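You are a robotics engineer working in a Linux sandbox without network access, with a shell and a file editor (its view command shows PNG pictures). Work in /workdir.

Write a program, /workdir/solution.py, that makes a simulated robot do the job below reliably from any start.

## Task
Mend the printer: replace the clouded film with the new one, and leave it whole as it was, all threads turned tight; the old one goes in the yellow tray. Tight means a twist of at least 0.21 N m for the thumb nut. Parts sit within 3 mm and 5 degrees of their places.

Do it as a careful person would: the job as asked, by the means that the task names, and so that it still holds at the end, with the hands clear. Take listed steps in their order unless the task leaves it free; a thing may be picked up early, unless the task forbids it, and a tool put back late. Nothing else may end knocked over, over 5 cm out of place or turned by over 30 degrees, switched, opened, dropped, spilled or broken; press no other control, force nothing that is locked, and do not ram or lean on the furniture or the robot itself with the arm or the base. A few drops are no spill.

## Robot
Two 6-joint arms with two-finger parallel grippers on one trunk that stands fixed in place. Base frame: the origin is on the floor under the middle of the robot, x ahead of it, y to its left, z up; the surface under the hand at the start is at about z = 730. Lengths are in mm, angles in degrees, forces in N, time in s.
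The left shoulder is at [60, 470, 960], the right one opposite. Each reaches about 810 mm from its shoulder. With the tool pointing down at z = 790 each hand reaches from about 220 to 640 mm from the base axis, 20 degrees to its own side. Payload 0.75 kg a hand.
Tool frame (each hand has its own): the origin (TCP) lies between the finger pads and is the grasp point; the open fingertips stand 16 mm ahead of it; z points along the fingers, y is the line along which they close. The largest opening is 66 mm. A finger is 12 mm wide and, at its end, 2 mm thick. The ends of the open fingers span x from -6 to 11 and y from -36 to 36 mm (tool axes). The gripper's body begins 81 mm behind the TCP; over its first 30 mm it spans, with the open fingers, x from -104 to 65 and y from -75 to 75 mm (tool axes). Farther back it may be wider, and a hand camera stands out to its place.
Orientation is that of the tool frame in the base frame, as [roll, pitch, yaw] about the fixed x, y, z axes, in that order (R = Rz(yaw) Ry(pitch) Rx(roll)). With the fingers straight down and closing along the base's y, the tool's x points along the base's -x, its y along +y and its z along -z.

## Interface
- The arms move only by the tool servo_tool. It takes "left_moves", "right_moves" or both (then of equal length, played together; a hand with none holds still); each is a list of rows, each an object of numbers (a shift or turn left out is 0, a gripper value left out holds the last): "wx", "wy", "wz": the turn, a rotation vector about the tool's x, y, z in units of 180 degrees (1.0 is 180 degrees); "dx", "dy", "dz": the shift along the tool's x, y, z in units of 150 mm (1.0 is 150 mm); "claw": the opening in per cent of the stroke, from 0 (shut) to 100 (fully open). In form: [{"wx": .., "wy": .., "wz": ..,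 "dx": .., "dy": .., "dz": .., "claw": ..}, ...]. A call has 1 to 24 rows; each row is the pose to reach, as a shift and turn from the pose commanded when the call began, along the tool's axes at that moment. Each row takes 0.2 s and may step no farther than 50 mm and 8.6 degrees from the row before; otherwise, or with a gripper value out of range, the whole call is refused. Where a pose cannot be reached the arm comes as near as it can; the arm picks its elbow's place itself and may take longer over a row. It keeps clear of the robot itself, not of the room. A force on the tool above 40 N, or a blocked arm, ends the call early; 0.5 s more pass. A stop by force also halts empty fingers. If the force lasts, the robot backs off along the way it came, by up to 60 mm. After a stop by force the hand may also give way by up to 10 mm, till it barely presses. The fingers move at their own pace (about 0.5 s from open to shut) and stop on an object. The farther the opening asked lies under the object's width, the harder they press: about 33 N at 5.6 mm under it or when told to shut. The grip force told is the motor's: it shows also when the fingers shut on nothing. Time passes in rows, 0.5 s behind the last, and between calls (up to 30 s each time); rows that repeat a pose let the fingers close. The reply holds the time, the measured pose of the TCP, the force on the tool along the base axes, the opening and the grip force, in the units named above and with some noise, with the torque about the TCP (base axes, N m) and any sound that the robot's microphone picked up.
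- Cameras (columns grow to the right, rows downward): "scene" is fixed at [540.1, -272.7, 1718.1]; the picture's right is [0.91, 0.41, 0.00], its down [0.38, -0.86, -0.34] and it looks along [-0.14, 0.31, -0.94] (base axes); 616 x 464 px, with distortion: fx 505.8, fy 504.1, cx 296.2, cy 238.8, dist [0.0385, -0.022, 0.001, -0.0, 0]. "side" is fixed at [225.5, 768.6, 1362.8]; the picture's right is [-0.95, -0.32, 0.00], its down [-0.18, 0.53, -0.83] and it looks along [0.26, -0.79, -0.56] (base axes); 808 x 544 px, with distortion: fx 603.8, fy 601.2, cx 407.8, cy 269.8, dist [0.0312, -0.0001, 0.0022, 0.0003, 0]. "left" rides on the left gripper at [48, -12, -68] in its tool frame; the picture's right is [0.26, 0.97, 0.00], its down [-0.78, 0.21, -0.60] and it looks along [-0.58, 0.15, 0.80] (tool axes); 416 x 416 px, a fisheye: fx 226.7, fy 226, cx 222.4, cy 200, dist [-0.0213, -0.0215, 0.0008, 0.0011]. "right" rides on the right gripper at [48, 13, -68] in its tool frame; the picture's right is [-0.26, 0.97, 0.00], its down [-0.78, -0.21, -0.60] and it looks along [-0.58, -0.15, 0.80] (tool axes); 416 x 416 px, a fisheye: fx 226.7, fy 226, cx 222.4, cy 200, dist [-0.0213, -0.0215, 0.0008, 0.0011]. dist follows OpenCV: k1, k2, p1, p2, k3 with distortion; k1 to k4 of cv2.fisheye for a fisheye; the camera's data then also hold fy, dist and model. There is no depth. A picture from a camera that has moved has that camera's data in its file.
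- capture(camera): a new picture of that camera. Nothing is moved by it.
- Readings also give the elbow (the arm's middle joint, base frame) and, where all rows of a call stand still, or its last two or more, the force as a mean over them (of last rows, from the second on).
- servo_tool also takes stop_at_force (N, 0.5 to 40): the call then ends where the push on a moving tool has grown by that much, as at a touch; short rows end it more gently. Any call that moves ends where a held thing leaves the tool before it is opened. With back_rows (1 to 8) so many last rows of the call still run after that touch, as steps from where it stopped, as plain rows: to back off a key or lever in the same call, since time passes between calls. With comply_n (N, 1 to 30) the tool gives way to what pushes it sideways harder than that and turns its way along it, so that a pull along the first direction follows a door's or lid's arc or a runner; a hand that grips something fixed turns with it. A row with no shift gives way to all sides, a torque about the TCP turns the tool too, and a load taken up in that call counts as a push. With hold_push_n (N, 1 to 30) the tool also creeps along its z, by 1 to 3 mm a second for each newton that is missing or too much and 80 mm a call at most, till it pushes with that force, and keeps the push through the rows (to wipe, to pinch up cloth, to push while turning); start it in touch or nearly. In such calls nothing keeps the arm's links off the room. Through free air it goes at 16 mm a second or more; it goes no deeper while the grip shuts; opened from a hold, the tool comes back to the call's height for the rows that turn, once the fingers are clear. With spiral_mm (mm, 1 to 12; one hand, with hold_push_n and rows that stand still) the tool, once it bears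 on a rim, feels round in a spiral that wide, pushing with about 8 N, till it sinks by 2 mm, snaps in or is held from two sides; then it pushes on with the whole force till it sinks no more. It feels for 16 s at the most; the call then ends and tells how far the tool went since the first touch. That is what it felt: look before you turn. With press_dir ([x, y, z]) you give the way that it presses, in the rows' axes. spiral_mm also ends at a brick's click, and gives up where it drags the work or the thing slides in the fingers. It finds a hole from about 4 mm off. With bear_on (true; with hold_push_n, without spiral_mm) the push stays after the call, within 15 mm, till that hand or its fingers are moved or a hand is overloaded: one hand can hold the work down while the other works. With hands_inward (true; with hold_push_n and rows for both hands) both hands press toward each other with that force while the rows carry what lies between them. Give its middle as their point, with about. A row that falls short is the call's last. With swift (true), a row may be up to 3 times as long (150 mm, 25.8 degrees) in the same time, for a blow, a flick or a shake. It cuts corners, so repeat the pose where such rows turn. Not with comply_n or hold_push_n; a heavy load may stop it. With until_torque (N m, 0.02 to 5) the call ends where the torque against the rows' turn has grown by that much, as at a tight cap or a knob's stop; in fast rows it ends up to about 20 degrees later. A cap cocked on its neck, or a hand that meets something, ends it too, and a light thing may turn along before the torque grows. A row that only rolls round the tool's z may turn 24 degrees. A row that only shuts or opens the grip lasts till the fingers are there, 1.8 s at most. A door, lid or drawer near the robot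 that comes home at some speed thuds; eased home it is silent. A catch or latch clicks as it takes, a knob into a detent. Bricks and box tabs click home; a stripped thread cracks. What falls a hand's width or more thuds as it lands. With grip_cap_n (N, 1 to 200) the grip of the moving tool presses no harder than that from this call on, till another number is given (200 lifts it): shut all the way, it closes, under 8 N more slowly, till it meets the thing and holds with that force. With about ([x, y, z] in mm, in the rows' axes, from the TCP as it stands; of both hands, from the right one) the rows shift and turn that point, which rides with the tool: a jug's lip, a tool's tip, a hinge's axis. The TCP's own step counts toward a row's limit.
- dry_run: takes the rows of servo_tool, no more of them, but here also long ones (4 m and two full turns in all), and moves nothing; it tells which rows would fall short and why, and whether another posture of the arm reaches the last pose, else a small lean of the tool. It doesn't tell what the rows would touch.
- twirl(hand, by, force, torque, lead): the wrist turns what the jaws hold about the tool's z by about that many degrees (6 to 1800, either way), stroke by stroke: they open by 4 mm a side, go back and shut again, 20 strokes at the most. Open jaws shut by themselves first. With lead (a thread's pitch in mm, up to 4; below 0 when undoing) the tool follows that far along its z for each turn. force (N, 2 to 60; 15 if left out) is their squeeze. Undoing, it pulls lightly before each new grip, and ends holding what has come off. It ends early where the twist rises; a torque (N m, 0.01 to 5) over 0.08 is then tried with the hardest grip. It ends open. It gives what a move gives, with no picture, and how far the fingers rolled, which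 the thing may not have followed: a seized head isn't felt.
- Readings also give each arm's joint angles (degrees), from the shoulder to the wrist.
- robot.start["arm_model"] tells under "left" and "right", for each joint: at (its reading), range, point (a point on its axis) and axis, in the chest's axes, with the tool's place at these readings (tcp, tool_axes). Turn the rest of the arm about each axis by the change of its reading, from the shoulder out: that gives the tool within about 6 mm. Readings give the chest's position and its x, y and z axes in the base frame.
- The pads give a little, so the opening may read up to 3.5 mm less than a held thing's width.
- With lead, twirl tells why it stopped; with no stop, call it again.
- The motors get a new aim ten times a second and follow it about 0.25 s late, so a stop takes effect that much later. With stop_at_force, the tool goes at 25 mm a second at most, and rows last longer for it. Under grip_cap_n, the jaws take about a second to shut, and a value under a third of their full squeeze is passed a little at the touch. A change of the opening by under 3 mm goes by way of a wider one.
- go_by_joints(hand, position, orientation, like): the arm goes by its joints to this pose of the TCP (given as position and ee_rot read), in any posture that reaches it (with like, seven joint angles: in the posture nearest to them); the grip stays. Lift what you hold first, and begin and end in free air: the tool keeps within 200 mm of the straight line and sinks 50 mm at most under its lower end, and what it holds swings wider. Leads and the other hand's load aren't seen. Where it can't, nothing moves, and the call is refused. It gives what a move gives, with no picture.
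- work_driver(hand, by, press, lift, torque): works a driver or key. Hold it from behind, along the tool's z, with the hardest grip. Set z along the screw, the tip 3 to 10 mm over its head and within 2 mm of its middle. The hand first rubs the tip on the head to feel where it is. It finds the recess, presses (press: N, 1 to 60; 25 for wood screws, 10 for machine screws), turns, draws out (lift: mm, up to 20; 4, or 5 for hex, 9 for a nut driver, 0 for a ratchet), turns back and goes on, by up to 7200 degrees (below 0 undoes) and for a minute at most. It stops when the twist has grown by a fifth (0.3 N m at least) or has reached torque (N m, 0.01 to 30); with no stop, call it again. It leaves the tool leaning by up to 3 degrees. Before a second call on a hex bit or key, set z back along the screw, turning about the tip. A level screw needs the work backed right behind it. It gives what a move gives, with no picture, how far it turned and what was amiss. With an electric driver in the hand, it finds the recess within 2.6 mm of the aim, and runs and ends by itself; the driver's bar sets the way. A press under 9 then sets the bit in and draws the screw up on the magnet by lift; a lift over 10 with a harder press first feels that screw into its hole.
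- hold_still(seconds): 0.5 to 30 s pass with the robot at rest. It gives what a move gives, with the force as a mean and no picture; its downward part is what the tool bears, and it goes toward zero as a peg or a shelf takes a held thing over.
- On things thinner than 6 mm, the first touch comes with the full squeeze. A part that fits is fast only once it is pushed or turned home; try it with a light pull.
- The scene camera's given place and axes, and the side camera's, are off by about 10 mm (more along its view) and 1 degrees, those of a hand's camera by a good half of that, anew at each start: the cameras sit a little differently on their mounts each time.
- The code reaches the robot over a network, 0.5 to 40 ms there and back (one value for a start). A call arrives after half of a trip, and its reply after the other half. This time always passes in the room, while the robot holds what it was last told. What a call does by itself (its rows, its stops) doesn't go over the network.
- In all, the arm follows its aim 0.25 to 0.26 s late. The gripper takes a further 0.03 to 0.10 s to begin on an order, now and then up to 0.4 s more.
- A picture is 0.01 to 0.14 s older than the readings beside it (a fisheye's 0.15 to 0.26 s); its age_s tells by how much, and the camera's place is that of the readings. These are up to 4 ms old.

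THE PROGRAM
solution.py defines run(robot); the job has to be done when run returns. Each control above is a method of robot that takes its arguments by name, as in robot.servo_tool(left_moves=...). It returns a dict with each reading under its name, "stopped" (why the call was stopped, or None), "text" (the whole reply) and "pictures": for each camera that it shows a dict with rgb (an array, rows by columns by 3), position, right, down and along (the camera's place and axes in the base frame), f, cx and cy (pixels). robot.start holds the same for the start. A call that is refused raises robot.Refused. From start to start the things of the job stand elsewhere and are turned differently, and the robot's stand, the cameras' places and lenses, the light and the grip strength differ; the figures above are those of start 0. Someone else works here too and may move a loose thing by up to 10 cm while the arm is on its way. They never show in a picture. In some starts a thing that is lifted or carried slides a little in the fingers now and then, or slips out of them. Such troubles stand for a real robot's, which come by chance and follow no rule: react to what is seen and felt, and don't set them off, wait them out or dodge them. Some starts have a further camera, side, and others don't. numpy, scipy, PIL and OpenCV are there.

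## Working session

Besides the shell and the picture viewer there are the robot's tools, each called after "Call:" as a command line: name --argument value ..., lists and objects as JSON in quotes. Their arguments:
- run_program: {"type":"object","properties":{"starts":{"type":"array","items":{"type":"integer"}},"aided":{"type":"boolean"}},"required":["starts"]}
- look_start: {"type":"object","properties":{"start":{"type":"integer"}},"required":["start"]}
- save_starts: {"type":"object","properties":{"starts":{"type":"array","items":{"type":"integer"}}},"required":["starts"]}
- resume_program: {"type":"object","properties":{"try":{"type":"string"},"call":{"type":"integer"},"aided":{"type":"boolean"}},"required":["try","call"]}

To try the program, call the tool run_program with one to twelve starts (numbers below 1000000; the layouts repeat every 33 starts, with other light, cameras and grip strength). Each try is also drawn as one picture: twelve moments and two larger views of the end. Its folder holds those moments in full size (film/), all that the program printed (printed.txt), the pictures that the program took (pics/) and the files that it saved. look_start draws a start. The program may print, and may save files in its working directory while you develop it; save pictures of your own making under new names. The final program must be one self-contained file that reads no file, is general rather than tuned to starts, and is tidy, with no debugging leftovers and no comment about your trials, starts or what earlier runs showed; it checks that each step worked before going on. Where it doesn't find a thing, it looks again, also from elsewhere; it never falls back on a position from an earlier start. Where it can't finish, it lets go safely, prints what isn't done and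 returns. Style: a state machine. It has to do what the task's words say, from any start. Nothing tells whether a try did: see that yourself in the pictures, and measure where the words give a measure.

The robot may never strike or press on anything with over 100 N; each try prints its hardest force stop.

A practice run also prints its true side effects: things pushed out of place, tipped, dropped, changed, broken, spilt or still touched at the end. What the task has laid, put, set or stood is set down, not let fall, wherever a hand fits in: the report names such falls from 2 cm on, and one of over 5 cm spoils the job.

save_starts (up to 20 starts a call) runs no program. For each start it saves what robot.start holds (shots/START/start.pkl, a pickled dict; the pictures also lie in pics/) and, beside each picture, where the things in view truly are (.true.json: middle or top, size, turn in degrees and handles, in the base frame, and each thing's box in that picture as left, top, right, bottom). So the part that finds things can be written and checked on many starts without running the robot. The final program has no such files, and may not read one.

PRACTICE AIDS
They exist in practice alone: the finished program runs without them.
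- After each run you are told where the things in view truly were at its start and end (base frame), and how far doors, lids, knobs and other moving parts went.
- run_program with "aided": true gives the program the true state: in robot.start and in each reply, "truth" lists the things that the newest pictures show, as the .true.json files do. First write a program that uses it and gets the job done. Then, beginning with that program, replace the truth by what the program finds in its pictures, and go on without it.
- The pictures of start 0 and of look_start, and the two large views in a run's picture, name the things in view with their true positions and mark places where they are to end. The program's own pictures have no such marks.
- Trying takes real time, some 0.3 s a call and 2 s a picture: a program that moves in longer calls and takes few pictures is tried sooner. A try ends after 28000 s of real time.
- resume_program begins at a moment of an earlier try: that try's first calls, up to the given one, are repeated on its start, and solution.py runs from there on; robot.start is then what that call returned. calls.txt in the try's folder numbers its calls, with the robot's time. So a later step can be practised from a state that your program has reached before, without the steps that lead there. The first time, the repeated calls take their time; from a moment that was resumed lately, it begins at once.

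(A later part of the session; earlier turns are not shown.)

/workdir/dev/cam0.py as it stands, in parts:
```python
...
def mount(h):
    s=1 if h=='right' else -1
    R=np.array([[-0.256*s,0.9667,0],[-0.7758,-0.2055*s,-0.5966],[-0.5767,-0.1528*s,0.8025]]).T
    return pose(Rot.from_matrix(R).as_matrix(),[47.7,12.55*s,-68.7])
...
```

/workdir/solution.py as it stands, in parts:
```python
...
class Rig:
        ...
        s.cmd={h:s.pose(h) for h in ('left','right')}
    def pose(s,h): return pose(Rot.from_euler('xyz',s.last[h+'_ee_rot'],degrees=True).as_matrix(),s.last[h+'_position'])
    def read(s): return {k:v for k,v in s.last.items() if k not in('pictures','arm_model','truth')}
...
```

View /workdir/tmp/m.png

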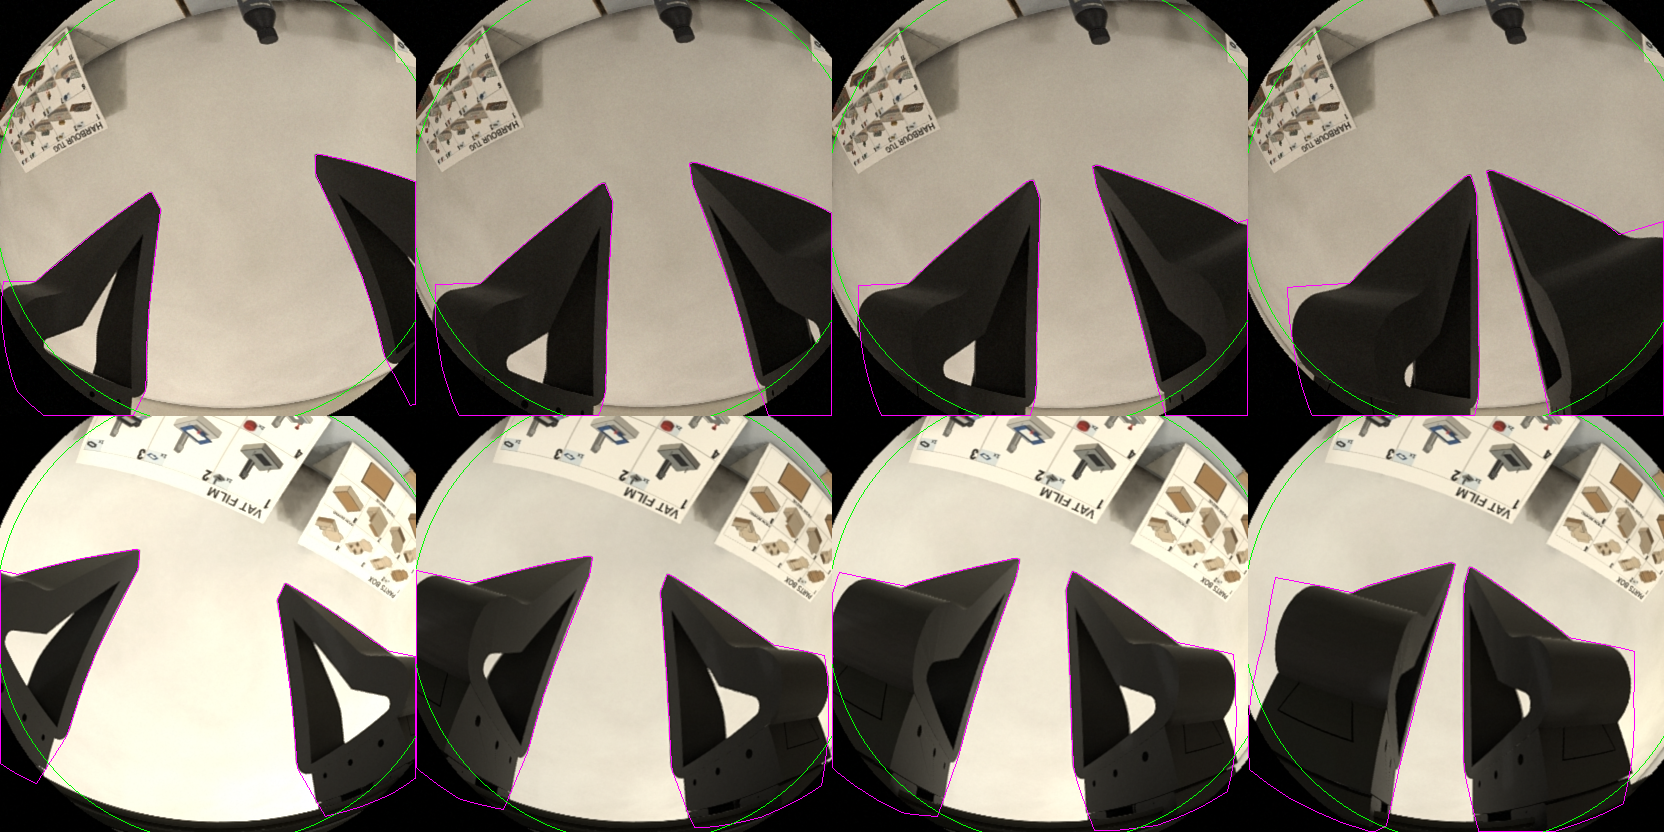

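```bash
cd /workdir; mkdir -p src; cat > src/10_geom.py <<'E'
import cv2
import numpy as np
from scipy.spatial.transform import Rotation
import pickle, time, sys  #DBG
np.set_printoptions(precision=2, suppress=True, linewidth=250)  #DBG
LOG = {'calls': 0, 'n': 0, 't': 0}  #DBG
def trace(*a): print('[%d %.0fs]' % (LOG['calls'], LOG['t']), *a, file=LOG.get('f') or sys.stdout, flush=True)  #DBG

# ---------------------------------------------------------------------------
# Poses (4 x 4 matrices, mm and degrees)
# ---------------------------------------------------------------------------


def pose(rotation, position):
    T = np.eye(4)
    T[:3, :3], T[:3, 3] = rotation, position
    return T


def inv(T):
    return pose(T[:3, :3].T, -T[:3, :3].T @ T[:3, 3])


def apply(T, points):
    return np.asarray(points, float) @ T[:3, :3].T + T[:3, 3]


def twist(x):
    """The pose for a shift x[:3] and a rotation vector x[3:]."""
    return pose(cv2.Rodrigues(np.radians(np.array(x[3:], float)))[0], x[:3])


def untwist(T):
    return np.r_[T[:3, 3], Rotation.from_matrix(T[:3, :3]).as_rotvec(degrees=True)]


def shift(x=0.0, y=0.0, z=0.0):
    return pose(np.eye(3), (x, y, z))


def turn_x(angle):
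    return twist([0, 0, 0, angle, 0, 0])


def turn_y(angle):
    return twist([0, 0, 0, 0, angle, 0])


def turn_z(angle):
    return twist([0, 0, 0, 0, 0, angle])


def wrap(angle):
    return (angle + 180) % 360 - 180


def norm(v):
    return np.linalg.norm(v, axis=-1)


def lean_of(T):
    """The level rotation vector that tips the vertical into T's z axis."""
    z = T[:3, 2]
    side = np.hypot(z[0], z[1])
    return np.array([-z[1], z[0], 0]) * np.degrees(np.arctan2(side, z[2])) / max(side, 1e-9)


def leaned(lean):
    return twist(np.r_[0, 0, 0, lean])


def tilt_of(T):
    return np.degrees(np.arccos(np.clip(T[2, 2], -1, 1)))


def yaw_of(T):
    return np.degrees(np.arctan2(T[1, 0] - T[0, 1], T[0, 0] + T[1, 1]))


def levelled(T, z=None):
    return shift(T[0, 3], T[1, 3], T[2, 3] if z is None else z) @ turn_z(yaw_of(T))


def slopes(function, size, step=0.01):
    """The Jacobian at zero of a function of a vector."""
    at_zero = function(np.zeros(size))
    return np.array([function(d) - at_zero for d in np.eye(size) * step]).T / step


DOWN = turn_y(180)

# ---------------------------------------------------------------------------
# Arm kinematics
# ---------------------------------------------------------------------------

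UPPER_ARM, UPPER_BEND, FOREARM, HAND = 305.85, 11.23, 300.0, 199.7
JOINT_LOW = np.array([-170, -100, 24, -150, 12, -172])
JOINT_HIGH = np.array([170, 66, 172, 150, 122, 172])


class Chain:
    """Waist, shoulder, elbow and a three-joint wrist."""

    def __init__(self, shoulder, sense):
        self.shoulder, self.sense = np.array(shoulder, float), sense

    def forward(self, q):
        s = self.sense
        return (shift(*self.shoulder) @ turn_z(s * q[0]) @ turn_y(q[1] + UPPER_BEND) @ shift(z=UPPER_ARM)
                @ turn_y(q[2] - UPPER_BEND) @ shift(z=FOREARM)
                @ turn_z(s * q[3]) @ turn_y(q[4]) @ turn_z(s * q[5]) @ shift(z=HAND))

    def inverse(self, T):
        x, y, z = T[:3, 3] - HAND * T[:3, 2] - self.shoulder
        cosine = (x * x + y * y + z * z - UPPER_ARM ** 2 - FOREARM ** 2) / (2 * UPPER_ARM * FOREARM)
        elbow = np.arccos(np.clip(cosine, -1, 1))
        upper = (np.arctan2(np.hypot(x, y), z)
                 - np.arctan2(FOREARM * np.sin(elbow), UPPER_ARM + FOREARM * np.cos(elbow)))
        waist, upper, elbow = np.degrees([np.arctan2(y, x), upper, elbow])
        R = (turn_z(waist) @ turn_y(upper + elbow))[:3, :3].T @ T[:3, :3]
        a, b, c = np.degrees([np.arctan2(R[1, 2], R[0, 2]), np.arccos(np.clip(R[2, 2], -1, 1)),
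                              np.arctan2(R[2, 1], -R[2, 0])])
        s = self.sense
        return np.array([s * waist, upper - UPPER_BEND, elbow + UPPER_BEND, s * a, b, s * c])


E
cat > src/20_shapes.py <<'E'
# ---------------------------------------------------------------------------
# Shapes of the things. The printer's frame has its origin on the deck midway
# between the studs, x toward the tower and y along the studs; each part has
# its origin in the middle of its underside and the same axes when mounted.
# ---------------------------------------------------------------------------

OTHER, RED, BLUE, BLACK, CREAM, STEEL, WHITE, GREEN, YELLOW, UNSURE = range(10)


class Shape:
    """A body made of upright prisms: (outline, bottom, top, material)."""

    def __init__(self, *prisms):
        self.prisms = prisms
        normals, offsets, first, edges = [], [], [], []
        for outline, bottom, top, _ in prisms:
            along = np.roll(outline, -1, 0) - outline
            outward = np.c_[along[:, 1], -along[:, 0]] / norm(along)[:, None]
            first.append(len(normals))
            normals += [(a, b, 0) for a, b in outward] + [(0, 0, 1), (0, 0, -1)]
            offsets += list((outward * outline).sum(1)) + [top, -bottom]
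            low, high = (np.c_[outline, np.full(len(outline), z)] for z in (bottom, top))
            edges += [np.stack(ends, 1) for ends in
                      ((low, np.roll(low, -1, 0)), (high, np.roll(high, -1, 0)), (low, high))]
        self.normals, self.offsets, self.first = np.array(normals, float), np.array(offsets, float), first
        self.edges = np.concatenate(edges)
        self.materials = np.array([p[3] for p in prisms])

    def cast(self, T, rays):
        """Distance and material that camera rays meet, with the body at T in the camera's frame."""
        rate = rays @ T[:3, :3] @ self.normals.T
        rate[np.abs(rate) < 1e-9] = 1e-9
        t = (self.offsets - self.normals @ inv(T)[:3, 3]) / rate
        enter = np.maximum.reduceat(np.where(rate < 0, t, -np.inf), self.first, 1)
        leave = np.minimum.reduceat(np.where(rate > 0, t, np.inf), self.first, 1)
        enter[(enter > leave) | (enter < 0)] = np.inf
        return enter.min(1), np.where(np.isfinite(enter.min(1)), self.materials[enter.argmin(1)], OTHER)

    def distance(self, T, points):
        """A lower bound of each point's distance from the body at T (negative inside)."""
        outside = apply(inv(T), points) @ self.normals.T - self.offsets
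        return np.maximum.reduceat(outside, self.first, 1).min(1)


def box(x0, x1, y0, y1, bottom, top, material):
    return np.array([(x0, y0), (x1, y0), (x1, y1), (x0, y1)], float), bottom, top, material


def disc(x, y, radius, bottom, top, material, sides=12):
    a = np.arange(sides) * 2 * np.pi / sides
    return np.c_[x + radius * np.cos(a), y + radius * np.sin(a)], bottom, top, material


def ring(x_out, y_out, x_in, y_in, *rest):
    return [box(-x_out, -x_in, -y_out, y_out, *rest), box(x_in, x_out, -y_out, y_out, *rest),
            box(-x_in, x_in, y_in, y_out, *rest), box(-x_in, x_in, -y_out, -y_in, *rest)]


DECK, STUD_Y, STUD_TOP, FILM_TOP, FRAME_TOP, NUT_HEIGHT = 60.0, 86.0, 44.0, 6.0, 32.0, 20.0
CARRIER = [*ring(48, 98, 38, 64, 0, 6, BLUE), box(-68, -48, -16.7, 16.7, 0, 20, BLUE)]
NEW_FILM = Shape(*CARRIER)
OLD_FILM = Shape(*CARRIER, box(-38, 38, -64, 64, 0, 1.8, CREAM))
FRAME = Shape(*ring(46.8, 73.9, 38.7, 64.4, 0, 26, BLACK),
              box(-13.9, 13.9, 73.9, 98, 0, 26, BLACK), box(-13.9, 13.9, -98, -73.9, 0, 26, BLACK))
NUT = Shape(disc(0, 0, 13.9, 5, 20, RED, 24), disc(0, 0, 9, 0, 5, UNSURE))
TRAY = Shape(*ring(80, 120, 74, 114, 0, 25, YELLOW), box(-74, 74, -114, 114, 0, 4, YELLOW))
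PRINTER = Shape(box(-70.5, 114.3, -104, 104, -3, 0, STEEL), box(-72, 116.7, -106, 106, -58, -3, WHITE),
                box(92.5, 111.2, -21.6, 21.6, 0, 155, BLACK),
                box(76, 94, -18, 18, 118, 148, UNSURE), box(86, 94, -6, 6, 0, 155, UNSURE),
                *[disc(0, y, 3.2, 0, STUD_TOP, UNSURE, 6) for y in (-STUD_Y, STUD_Y)])

# One finger in the tool's frame, with y counted from its pad: cross-sections
# (z, x from, x to, y from, y to) and three straight edges of its outline.
FINGER = np.array([(16, -0.5, 8.5, 0, 2.5), (-25, -15.5, 16, 4, 22.5), (-36, -19, 20, 5, 23),
                   (-40.5, -21, 24, 5.5, 40.5), (-54.5, -25, 22.5, 7, 33), (-80, -20, 14, 8.5, 33)])
FINGER_EDGES = np.array([[(2.47, -0.15, 16.69), (-3.02, 0.16, 14.11)],
                         [(-4.18, 0.76, 8.14), (-24.36, 6.48, -48.52)],
                         [(9.40, 4.24, 11.46), (15.72, 17.61, -19.11)]])


E
cat > src/30_vision.py <<'E'
# ---------------------------------------------------------------------------
# Pictures
# ---------------------------------------------------------------------------

MAT_COLOUR = np.array([80, 135, 108])

# CONTRAST[a, b] weighs red, green and blue so that material a comes out above b.
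CONTRAST = np.zeros((10, 10, 3), np.float32)
for _a, _others, _weights in [
        (RED, [OTHER, BLUE, BLACK, CREAM, STEEL, WHITE, GREEN, YELLOW], (1, -1, 0)),
        (BLUE, [OTHER, BLACK, CREAM, STEEL, WHITE, GREEN, YELLOW], (-0.4, -0.6, 1)),
        (BLACK, [OTHER, CREAM, STEEL, WHITE, GREEN, YELLOW], (-1 / 3, -1 / 3, -1 / 3)),
        (YELLOW, [OTHER, STEEL, WHITE, GREEN], (1, 0, -1)),
        (GREEN, [STEEL, WHITE], (-1, 1, 0))]:
    CONTRAST[_a, _others], CONTRAST[_others, _a] = _weights, np.negative(_weights)


def sample(image, pixels):
    p = pixels.astype(np.float32)
    return cv2.remap(image, p[..., 0], p[..., 1], cv2.INTER_LINEAR)


class View:
    """One picture: its lens, its colours sorted into materials, and the camera's pose."""

    def __init__(self, picture):
        self.focal = np.array([picture["f"], picture.get("fy", picture["f"])])
        self.centre = np.array([picture["cx"], picture["cy"]])
        self.dist = np.array(picture.get("dist", np.zeros(5)))
        self.fisheye = picture.get("model") == "fisheye"
        axes = np.array([picture[k] for k in ("right", "down", "along")]).T
        self.pose = pose(Rotation.from_matrix(axes).as_matrix(), picture["position"])
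        self.image = self.balanced(picture["rgb"])
        self.labels = self.labelled(self.image)
        rows, columns = self.labels.shape
        self.pixels = np.stack(np.meshgrid(np.arange(columns), np.arange(rows)), -1)
        self.hide([])

    @staticmethod
    def balanced(rgb):
        """The picture with brightness and colour cast set by the green mat."""
        image = cv2.GaussianBlur(np.asarray(rgb, np.float32), (0, 0), 0.7)
        r, g, b = cv2.split(image)
        mat = (g - r > 0.2 * g + 4) & (g > b + 4)
        if mat.sum() > 500:
            image *= (MAT_COLOUR / np.percentile(image[mat], 70, axis=0)).astype(np.float32)
        return image

    @staticmethod
    def labelled(image):
        r, g, b = cv2.split(image)
        light = (r + g + b) / 3
        labels = np.full(light.shape, OTHER, np.uint8)
        labels[light < 58] = BLACK
        labels[(g - r > 0.22 * g + 3) & (g > b)] = GREEN
        labels[(np.minimum(r, g) - b > 0.13 * g) & (light > 120) & (r < 1.12 * g)] = CREAM
        labels[(np.minimum(r, g) - b > 0.45 * g + 4) & (r < 1.3 * g)] = YELLOW
        labels[b - np.maximum(r, g) > 0.2 * b + 5] = BLUE
        labels[r - np.maximum(g, b) > 0.45 * r + 6] = RED
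        return labels

    def hide(self, hulls):
        """Rule out convex bodies (camera frame); self.free is the distance to what is ruled out."""
        seen = np.zeros(self.labels.shape, np.uint8)
        seen[2:-2, 2:-2] = 1
        if self.fisheye:
            seen[norm(self.pixels - self.centre) > 1.025 * self.focal[0]] = 0
        mix = np.linspace(0, 1, 6)[:, None, None, None]
        for corners in hulls:
            points = (corners[:, None] * mix + corners[None] * (1 - mix)).reshape(-1, 3)
            points = points[points[:, 2] > (0.05 if self.fisheye else 0.6) * norm(points)]
            if len(points):
                cv2.fillConvexPoly(seen, cv2.convexHull(np.round(self.project(points)).astype(np.int32)), 0)
        self.free = cv2.distanceTransform(seen, cv2.DIST_L2, 3)

    def stretch(self, radius):
        k, s = self.dist, radius * radius
        return 1 + s * (k[0] + s * (k[1] + (s * (k[2] + s * k[3]) if self.fisheye else 0)))

    def project(self, points):
        side = np.hypot(points[..., 0], points[..., 1]) + 1e-9
        radius = np.arctan2(side, points[..., 2])
        radius = np.minimum(radius, 1.6) if self.fisheye else np.tan(np.minimum(radius, 1.0))
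        return points[..., :2] * (radius * self.stretch(radius) / side)[..., None] * self.focal + self.centre

    def rays(self, pixels):
        xy = (pixels - self.centre) / self.focal
        radius = side = norm(xy) + 1e-9
        for _ in range(8):
            radius = np.minimum(side / self.stretch(radius), 1.6)
        angle = radius if self.fisheye else np.arctan(radius)
        return np.concatenate([xy * (np.sin(angle) / side)[..., None], np.cos(angle)[..., None]], -1)

    def at(self, image, pixels):
        p = np.clip(np.round(pixels).astype(int), 0, np.array(image.shape[1::-1]) - 1)
        return image[p[..., 1], p[..., 0]]

    def across(self, points, directions):
        """Pixels of points on edges, and the unit normals of those edges in the picture."""
        pixels = self.project(points)
        along = self.project(points + directions * 1e-4) - pixels
        along /= norm(along)[:, None] + 1e-12
        return pixels, np.c_[along[:, 1], -along[:, 0]]

    def find_edges(self, pixels, normals, weights, reach):
        """Where the weighted colour drops, within reach along each normal; and whether it does."""
        t = np.arange(-reach - 3, reach + 3.1, 0.5)
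        line = pixels[:, None] + normals[:, None] * t[:, None]
        colour = sample(self.image, line)
        value, light = (colour * weights[:, None]).sum(2), colour.mean(2)
        drop = (value[:, :-4] - value[:, 4:]) * (sample(self.free, line)[:, 2:-2] > 2)
        share = drop / (np.maximum(light[:, :-4], light[:, 4:]) + 15)
        t = t[2:-2]
        peak = (drop[:, 4:-4] >= drop[:, 3:-5]) & (drop[:, 4:-4] > drop[:, 5:-3])
        score = peak * share[:, 4:-4] * np.exp(-0.5 * (t[4:-4] / reach) ** 2)
        row, best = np.arange(len(pixels)), score.argmax(1) + 4
        near = best[:, None] + np.arange(-4, 5)
        mass = np.maximum(drop[row[:, None], near] - 0.5 * drop[row, best][:, None], 1e-6)
        found = pixels + normals * ((mass * t[near]).sum(1) / mass.sum(1))[:, None]
        return found, (score.max(1) > 0) & (share[row, best] > 0.08)


def cast(bodies, rays):
    depth, material = np.full(len(rays), np.inf), np.zeros(len(rays), int)
    for shape, T in bodies:
        d, m = shape.cast(T, rays)
        material, depth = np.where(d < depth, m, material), np.minimum(d, depth)
    return depth, material


def visible_edges(view, shape, T, bodies, gap=4):
    """Points of a shape's edges where the picture should change from one material to another."""
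    ends = apply(T, shape.edges)
    length = norm(ends[:, 1] - ends[:, 0]) * view.focal[0] / np.maximum(norm(ends.mean(1)), 40)
    count = np.round(length / gap + 0.3).astype(int)
    edge = np.repeat(np.arange(len(count)), count)
    part = (np.arange(len(edge)) - np.repeat(np.cumsum(count) - count, count) + 0.5) / count[edge]
    direction = ends[edge, 1] - ends[edge, 0]
    points = ends[edge, 0] + direction * part[:, None]
    pixels, normals = view.across(points, direction)
    keep = (points[:, 2] > 5) & (view.at(view.free, pixels) > 4)
    points, pixels, normals, edge = points[keep], pixels[keep], normals[keep], edge[keep]
    beside = pixels[:, None] + normals[:, None] * np.array([-2.5, -0.15, 0.15, 2.5])[:, None]
    depth, material = (a.reshape(-1, 4) for a in cast(bodies, view.rays(beside).reshape(-1, 3)))
    weights = CONTRAST[material[:, 1], material[:, 2]]
    keep = ((np.abs(depth[:, 1:3].min(1) - norm(points)) < 1 + 0.004 * norm(points)) & weights.any(1)
            & (material[:, 0] == material[:, 1]) & (material[:, 2] == material[:, 3]))
    return points[keep], pixels[keep], normals[keep], weights[keep], edge[keep]


def solve_pose(view, T, points, found, normals, scale, guess, belief):
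    """Move T so that its points lie on the found edges; belief is the information on the guess."""
    for _ in range(4):
        seen = apply(T, points)
        pixels = view.project(seen)
        miss = ((pixels - found) * normals).sum(1)
        rate = np.stack([((view.project(seen + 0.01 * axis) - pixels) * normals).sum(1) * 100
                         for axis in T[:3, :3].T], 1)
        J = np.c_[rate, np.radians(np.cross(points, rate))]
        weight = 1 / (1 + (miss / scale) ** 2) ** 2 / max(scale, 1.0) ** 2
        information = J.T @ (J * weight[:, None])
        pull = J.T @ (weight * miss) + belief @ untwist(inv(guess) @ T)
        T = T @ twist(-np.linalg.solve(information + belief, pull))
    return T, miss, information


def spread(*sigmas):
    return np.diag(1 / np.square(sigmas))


class Fit:
    """The pose (camera frame) at which a group of shapes best matches the picture's edges."""

    def __init__(self, view, group, guess, belief, others=(), reaches=(8, 5, 3, 2, 2), start=None):
        self.pose = guess if start is None else start
        self.quality, self.count, self.information = 0.0, 0, np.zeros((6, 6))
        for reach in reaches:
            bodies = [(shape, self.pose @ T) for shape, T in group]
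            lists = [visible_edges(view, shape, T, bodies + list(others)) for shape, T in bodies]
            points, pixels, normals, weights, _ = (np.concatenate(a) for a in zip(*lists))
            if len(points) < 8:
                self.quality, self.count = 0.0, 0
                return
            found, ok = view.find_edges(pixels, normals, weights, reach)
            self.pose, miss, self.information = solve_pose(
                view, self.pose, apply(inv(self.pose), points[ok]), found[ok], normals[ok],
                reach / 2, guess, belief)
            self.count = int((np.abs(miss) < 1.2).sum())
            self.quality = self.count / len(points)
        view.marks = getattr(view, 'marks', []) + [(found[ok], normals[ok], miss, pixels[~ok])]  #DBG


def aim_roughly(view, bodies, span=9):
    """The turn of the camera's frame that best lays the bodies over their colours."""
    rays = view.rays(view.pixels[::4, ::4].reshape(-1, 2))
    material = cast(bodies, rays)[1]
    keep = np.flatnonzero(np.isin(material, [RED, BLUE, CREAM, BLACK]))
    keep = keep[::1 + len(keep) // 1000]
    rays, material = rays[keep], material[keep]
    weight = 1 / np.sqrt(np.bincount(material, minlength=1)[material])

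    def score(turn):
        pixels = view.project(apply(turn, rays))
        return weight @ np.where(view.at(view.free, pixels) > 0, view.at(view.labels, pixels) == material, 0.4)

    angles = np.arange(-span, span + 1)
    return max((leaned([a, b, c]) for a in angles for b in angles for c in (-8, -4, 0, 4, 8)), key=score)


def finger_hulls(width):
    corners = np.array([[(x, y + width / 2, s[0]) for x in s[1:3] for y in s[3:]] for s in FINGER])
    return [corners[i:i + 2].reshape(-1, 3) * (1, side, 1) for side in (-1, 1) for i in range(len(FINGER) - 1)]


def fit_mount(shots, nominal):
    """The camera's pose on the tool, from pictures (view, opening) of the fingers; and the fit's quality."""
    best = nominal, 0.0
    for ahead in (0, 12, -12):
        T = inv(nominal @ shift(z=ahead))
        for reach in (24, 24, 14, 8, 4, 3):
            lists = []
            for view, width in shots:
                for side in (-1, 1):
                    for (a, b), count, way in zip(FINGER_EDGES, (6, 30, 20), (-side, -side, side)):
                        points = (np.linspace(a, b, count) + (0, width / 2, 0)) * (1, side, 1)
                        pixels, normals = view.across(apply(T, points), T[:3, :3] @ ((b - a) * (1, side, 1)) * way)
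                        dark = np.tile(CONTRAST[OTHER, BLACK], (count, 1))
                        lists.append((points, *view.find_edges(pixels, -normals, dark, reach), normals))
            points, found, ok, normals = (np.concatenate(a) for a in zip(*lists))
            T, miss, _ = solve_pose(view, T, points[ok], found[ok], normals[ok], reach / 2,
                                    inv(nominal), spread(8, 8, 8, 0.8, 0.8, 0.8))
        best = max(best, (inv(T), (np.abs(miss) < 0.8).sum() / len(ok)), key=lambda b: b[1])
        if best[1] > 0.9:
            break
    return best


E
cat > src/40_arm.py <<'E'
# ---------------------------------------------------------------------------
# Moving an arm
# ---------------------------------------------------------------------------

FULL_OPEN = 66.0
# How far each joint's command must lie below or above its reading before friction lets it move.
FRICTION_BAND = np.array([[-0.16, -1.30, -0.40, -0.20, -0.26, -0.18],
                          [0.13, 0.52, 0.48, 0.22, 0.16, 0.18]])


class Trouble(Exception):
    """A step did not work."""


class Arm:
    """One arm. Poses are true ones: the readings corrected by what the hand's camera has shown."""

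    def __init__(self, link, name):
        self.link, self.name = link, name
        model = link.reading["arm_model"][name]
        self.chain = Chain(np.add(link.reading["chest position"], model["point"][1]), np.sign(model["axis"][0][2]))
        self.side = 1 if name == "left" else -1
        self.error = np.zeros(6)
        self.mount = None
        self.read()
        self.forget_command()

    def get(self, key):
        return self.link.reading[f"{self.name}_{key}"]

    def read(self):
        """Join the joint readings with the finer reading of the tool's position."""
        q = np.delete(np.array(self.get("joint angles"), float), 2)
        J = slopes(lambda d: self.chain.forward(q + d)[:3, 3], 6)
        miss = self.get("position") - self.chain.forward(q)[:3, 3]
        self.q = q + J.T @ np.linalg.solve(J @ J.T + 6 * np.eye(3), miss)
        self.width = self.get("gripper_width")

    def forget_command(self):
        """After the robot has set its own aim, assume that it lies where the arm is."""
        self.band = FRICTION_BAND.copy()
        self.command = self.q + self.band.mean(0)

    @property
    def pose(self):
        return self.chain.forward(self.q + self.error)

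    def joints_for(self, T):
        return wrap(self.chain.inverse(T) - self.error)

    def margin(self, T):
        """Degrees left to the nearest joint limit at this pose."""
        q = self.joints_for(T)
        return min((q - JOINT_LOW).min(), (JOINT_HIGH - q).min())

    def line(self, A, B, step, turn=7.0):
        """Poses from A to B, easing in and out, rolling the way that the wrist allows."""
        a, b = A @ DOWN, B @ DOWN
        change = self.joints_for(B) - self.joints_for(A)
        allowed = self.chain.sense * (change[0] - change[5])
        yaw = allowed + wrap(yaw_of(b) - yaw_of(a) - allowed)
        lean, way = lean_of(b) - lean_of(a), B[:3, 3] - A[:3, 3]
        count = int(np.ceil(max(norm(way) / step, np.hypot(yaw, norm(lean)) / turn, 0.1)))
        paces = np.r_[1.0] if count == 1 else np.r_[0.5, np.ones(count - 1), 0.5, 0.15]
        return [shift(*(A[:3, 3] + way * f)) @ leaned(lean_of(a) + lean * f) @ turn_z(yaw_of(a) + yaw * f) @ DOWN
                for f in np.cumsum(paces) / paces.sum()]

    def send(self, commands, width=None, **options):
        """Play joint commands as rows of servo_tool; tell why it stopped early, if it did."""
        limit = 3 if options.get("swift") else 1
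        steps, last = [], self.command
        for q in commands:
            x = untwist(inv(self.chain.forward(last)) @ self.chain.forward(q))
            count = int(max(norm(x[:3]) / 48, norm(x[3:]) / 8.3) / limit) + 1
            steps += list(np.linspace(last, q, count + 1)[1:])
            last = q
        for i in range(0, len(steps), 24):
            origin, rows = inv(self.chain.forward(self.command)), []
            for q in steps[i:i + 24]:
                x = untwist(origin @ self.chain.forward(q)) / (150, 150, 150, 180, 180, 180)
                rows.append(dict(zip(("dx", "dy", "dz", "wx", "wy", "wz"), map(float, x))))
                if width is not None:
                    rows[-1]["claw"] = float(np.clip(100 * width / FULL_OPEN, 0, 100))
                self.command = q
            stopped = self.link.call("servo_tool", **{self.name + "_moves": rows}, **options)["stopped"]
            if stopped:
                self.forget_command()
                return stopped
        return None

    def follow(self, poses, rest=1, free=True, **options):
        """Go through poses, leading each joint by its friction; in free air, learn that lead."""
        commands, last, lead, way = [], self.q, self.command - self.q, np.zeros(6)
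        lead = np.clip(lead, *self.band)
        for T in poses:
            q = self.joints_for(T)
            if min((q - JOINT_LOW).min(), (JOINT_HIGH - q).min()) < -3:
                trace('beyond reach', q, T[:3, 3])  #DBG
                raise Trouble(f"a pose lies beyond the {self.name} arm's reach")
            moves = np.abs(q - last) > 0.025
            way = np.where(moves, np.sign(q - last), way)
            lead = np.where(moves, np.where(way > 0, self.band[1], self.band[0]), lead)
            last = np.where(moves, q, last)
            commands.append(last + lead)
        stopped = self.send(commands + commands[-1:] * rest, **options)
        if free and not stopped:
            lead, width = self.command - self.q, FRICTION_BAND[1] - FRICTION_BAND[0]
            for j in np.flatnonzero(way):
                near = int(way[j] > 0)
                edge = np.clip(lead[j], *(FRICTION_BAND[near, j] + np.array([-1, 1]) * (0.8 + 0.5 * width[j])))
                across = np.clip((edge - self.band[1 - near, j]) * way[j], 0.6 * width[j], 1.2 * width[j])
                self.band[near, j], self.band[1 - near, j] = edge, edge - way[j] * across
        return stopped

    def move(self, *targets, step=35.0, **options):
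        poses = [self.pose]
        for T in targets:
            poses += self.line(poses[-1], T, step)
        return self.follow(poses[1:], **options)

    def settle(self, T, within=0.4, tries=4):
        """Creep up on a pose in free air."""
        for _ in range(tries):
            miss = self.pose[:3, 3] - T[:3, 3]
            trace('   settle', miss, untwist(inv(T) @ self.pose)[3:], self.joints_for(T) - self.q)  #DBG
            if norm(miss * (1, 1, 0.35)) < within and norm(untwist(inv(T) @ self.pose)[3:]) < within:
                return
            self.move(T)

    def grip(self, width, rest=3, **options):
        self.command = self.q + np.clip(self.command - self.q, *self.band)
        return self.send([self.command] * rest, width=width, **options)

    def hulls(self):
        """Convex bodies (base frame) that cover the hand and the arm."""
        def block(*spans):
            return np.array([(x, y, z) for x in spans[0] for y in spans[1] for z in spans[2]], float)

        hand = finger_hulls(self.width) + [block((-30, 35), (-75, 75), (-125, -75)),
                                           block((-135, 70), (-35, 35), (-160, -60))]
        joint = block(*[(-45, 45)] * 3)
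        bones = apply(self.pose, [(0, 0, -150), (0, 0, -HAND)]).tolist() + [self.get("elbow"), self.chain.shoulder]
        return [apply(self.pose, h) for h in hand] + [np.r_[joint + a, joint + b] for a, b in zip(bones, bones[1:])]


class Link:
    """The robot, its latest readings and its two arms."""

    def __init__(self, robot):
        self.robot, self.reading = robot, dict(robot.start)
        self.arms = [Arm(self, "left"), Arm(self, "right")]

    def call(self, control, **arguments):
        reply = getattr(self.robot, control)(**arguments)
        LOG['calls'] += 1; LOG['t'] = reply.get('time', LOG['t'])  #DBG
        if reply.get('truth'): LOG['truth'] = reply['truth']  #DBG
        extra = [l for l in reply['text'].split('\n') if not l.startswith(('left_', 'right_', 'time', 'chest', 'taken')) and 'joints allow' not in l]  #DBG
        if extra or reply['stopped']: trace('  reply', control, reply['stopped'], extra)  #DBG
        if "time" in reply:
            self.reading.update(reply)
            for arm in self.arms:
                arm.read()
        return reply

    def capture(self, camera):
        """A view with the robot itself ruled out."""
        picture = self.call("capture", camera=camera)["pictures"][camera]
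        view = View(picture)
        LOG['n'] += 1; view.n = LOG['n']; view.picture = picture; view.camera = camera  #DBG
        hulls = []
        for arm in self.arms:
            if arm.name != camera:
                hulls += arm.hulls()
            elif arm.mount is not None:
                view.pose = arm.pose @ arm.mount
                hulls += [apply(arm.pose, h) for h in finger_hulls(arm.width)]
        view.hide([apply(inv(view.pose), h) for h in hulls])
        return view


E
cat > dev/exp1.py <<'E'
class Calibration:
    """A Kalman filter on the printer's place (x, y, z, yaw) and each joint's offset and play."""
    PLAY = np.array([0.12, 0.08, 0.08, 0.2, 0.2, 0.15])
    def __init__(self, arms, printer):
        self.arms = arms
        self.x = np.r_[printer[:3, 3], yaw_of(printer), np.zeros(24)]
        self.P = np.diag(np.square(np.r_[30, 30, 3, 8, np.tile(np.r_[1.3, 0.8, 0.8, 3.5, 1.5, 4.5, self.PLAY], 2)]))
    def printer(self, x=None):
        x = self.x if x is None else x
        return shift(*x[:3]) @ turn_z(x[3])
    def error(self, arm, x):
        return x[4:].reshape(2, 2, 6)[self.arms.index(arm)].sum(0)
    def predict(self, arm):
        play = 10 + 12 * self.arms.index(arm) + np.arange(6)
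        keep = np.ones(28); keep[play] = 0.5
        self.x *= keep; self.P *= np.outer(keep, keep); self.P[play, play] += 0.75 * self.PLAY ** 2
        def seen(x): return inv(arm.chain.forward(arm.q + self.error(arm, x)) @ arm.mount) @ self.printer(x)
        T = seen(self.x)
        H = slopes(lambda d: untwist(inv(T) @ seen(self.x + d)), 28)
        return T, H, np.linalg.inv(4 * H @ self.P @ H.T + np.diag([1, 1, 1, .1, .1, .1]))
    def update(self, T, H, fit):
        noise = np.linalg.inv(fit.information / 8 + 1e-4 * np.eye(6)) + np.diag(np.square([.15, .15, .15, .04, .04, .04]))
        gain = self.P @ H.T @ np.linalg.inv(H @ self.P @ H.T + noise)
        self.x += gain @ untwist(inv(T) @ fit.pose); self.P -= gain @ H @ self.P
        for arm in self.arms: arm.error = self.error(arm, self.x)

class X:
    def __init__(s,robot):
        LOG['f']=open('log.txt','w');s.link=Link(robot);s.L,s.R=s.link.arms
        c=[t for t in robot.start['truth'] if t['name']=='small printer'][0]['centre']
        s.cal=Calibration(s.link.arms,shift(c[0]-22,c[1],790))
        s.group={'p':(PRINTER,shift()),'film':(OLD_FILM,shift()),'frame':(FRAME,shift(z=6)),1:(NUT,shift(0,86,32)),-1:(NUT,shift(0,-86,32))}
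    def save(s,view,tag):
        arm=[a for a in s.link.arms if a.name==view.camera][0]
        pickle.dump(dict(pic=view.picture,cam=view.camera,tag=tag,pose=view.pose,mount=arm.mount,width=arm.width,free=view.free>0,printer=s.cal.printer(),truth=LOG.get('truth'),group=list(s.group)),open(f'snap{view.n:03d}.pkl','wb'))
    def snap(s,arm,tag):
        v=s.link.capture(arm.name);s.save(v,tag);return v
    def truth(s,name):
        trace('TRUTH',[(t['centre'],t['yaw'],t['tilt']) for t in LOG['truth'] if t['name']==name])
    def look(s,arm,rough=False,tag='view'):
        view=s.link.capture(arm.name)
        for k in range(2 if rough else 1):
            P0=s.cal.P.copy();T,H,belief=s.cal.predict(arm);g=list(s.group.values())
            start=aim_roughly(view,[(a,T@b) for a,b in g])@T if rough and k==0 else T
            fit=Fit(view,g,T,belief,start=start,reaches=(10,7,5,3,2,2) if rough else (5,3,2,2))
            trace('look',view.n,arm.name,round(fit.quality,2),fit.count,untwist(inv(T)@fit.pose))
            if fit.quality>.5: s.cal.update(T,H,fit)
            if rough and k==0: s.cal.P=P0
        view.pose=arm.pose@arm.mount;s.save(view,tag);return view
    def home(s,arm): arm.move(shift(330,s.cal.x[1]+arm.side*380,1000)@DOWN)
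    def calibrate(s):
        for arm in s.link.arms:
            arm.move(shift(380,s.cal.x[1]+arm.side*330,1100)@turn_y(-55)@DOWN);shots=[]
            for w in (48,66):
                arm.grip(w);v=s.link.capture(arm.name);shots.append((v,arm.width))
            arm.mount,q=fit_mount(shots,inv(arm.pose)@v.pose);trace('mount',q,arm.mount[:3,3]);s.home(arm)
        for arm in s.link.arms:
            k=arm.side
            for i,(p,yaw) in enumerate([((-70,k*70,190),-k*20),((-70,k*50,110),-k*20),((-10,k*150,130),-k*70)]):
                arm.move(s.cal.printer()@shift(*p)@turn_z(yaw)@turn_y(-10)@DOWN,rest=2);s.look(arm,i==0)
            s.home(arm)
        trace(s.cal.x)
    def show(s,arm,tag=''):
        trace(tag,arm.name,untwist(inv(s.cal.printer())@arm.pose@DOWN),'F',arm.get('contact_force'),'T',arm.get('torque'),'w',arm.width,arm.get('grip_force'),'q',arm.q)
E
cat src/[1-4]*.py dev/exp1.py > solution.py; cat >> solution.py <<'E'
def run(robot):
    s=X(robot);s.calibrate();a=s.R;P=s.cal.printer
    s.L.move(P()@shift(-120,90,70)@turn_z(-50)@turn_y(-30)@DOWN);s.look(s.L)
    G=shift(0,-86,32+22)@turn_z(-90)@DOWN
    a.move(shift(z=80)@P()@G,shift(z=25)@P()@G,width=45,rest=2);s.look(a);a.settle(shift(z=25)@P()@G,tries=6);s.look(a)
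    a.move(P()@G,step=10);a.settle(P()@G);s.look(a);s.show(a)
    for i in range(12):
        r=s.link.call('twirl',hand='right',by=-360,force=20,lead=-1.0);a.forget_command();s.show(a);s.snap(a,'tw');s.truth('thumb nut')
        if a.get('grip_force')>5: break
    a.move(shift(z=25)@a.pose,step=8,free=False);s.show(a);s.snap(a,'held');s.snap(s.L,'held');s.truth('thumb nut')
E
```

```text
(no output)
```

Call:
run_program --starts '[5]' --aided true

```text
start 5: the program ran to its end; ended at 128 s after 47 calls; force stops 0; side effects: vat nut is still touched; picture: runs/006_start5/film.png
truly, at the start (base frame, mm): new film middle [277.0, -194.0, 740.0], turned -110.0 degrees; vat frame middle [383.0, 25.0, 809.0], turned -90.0 degrees; thumb nut middle [383.0, 111.0, 832.0], turned -90.0 degrees; thumb nut middle [383.0, -61.0, 832.0], turned -90.0 degrees; clouded film middle [373.0, 25.0, 800.0], turned -90.0 degrees; yellow tray top [355.0, 275.0, 734.0], turned -90.0 degrees; small printer middle [405.0, 25.0, 837.0], turned -90.0 degrees; yellow tray middle [355.0, 275.0, 742.0], turned -90.0 degrees; vat film leaflet middle [660.0, 206.0, 863.0], turned -101.0 degrees
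truly, at the end (base frame, mm): new film middle [277.0, -194.0, 740.0], turned -110.0 degrees; vat frame middle [379.0, 23.0, 811.0], turned -92.0 degrees; thumb nut middle [382.0, 110.0, 832.0], turned -92.0 degrees; thumb nut middle [376.0, -62.0, 836.0], turned -44.0 degrees; clouded film middle [369.0, 23.0, 802.0], turned -92.0 degrees; yellow tray top [355.0, 275.0, 734.0], turned -90.0 degrees; small printer middle [401.0, 23.0, 839.0], turned -92.0 degrees; yellow tray middle [355.0, 275.0, 742.0], turned -90.0 degrees; vat film leaflet middle [660.0, 206.0, 863.0], turned -101.0 degrees; sealed resin bottle middle [740.0, -200.0, 822.0], turned -98.0 degrees
truly, parts that move: brown parts box right side turns from 90 (shut) to 0 (open) degrees: 0 at the start, 0 to 0 on the way, 0 at the end; brown parts box right front ear turns from 90 (shut) to 0 (open) degrees: -0 at the start, -0 to -0 on the way, -0 at the end; brown parts box right back ear turns from 90 (shut) to 0 (open) degrees: 0 at the start, 0 to 0 on the way, 0 at the end; brown parts box right lid wing turns from 90 (shut) to 0 (open) degrees: 0 at the start, 0 to 0 on the way, 0 at the end
```

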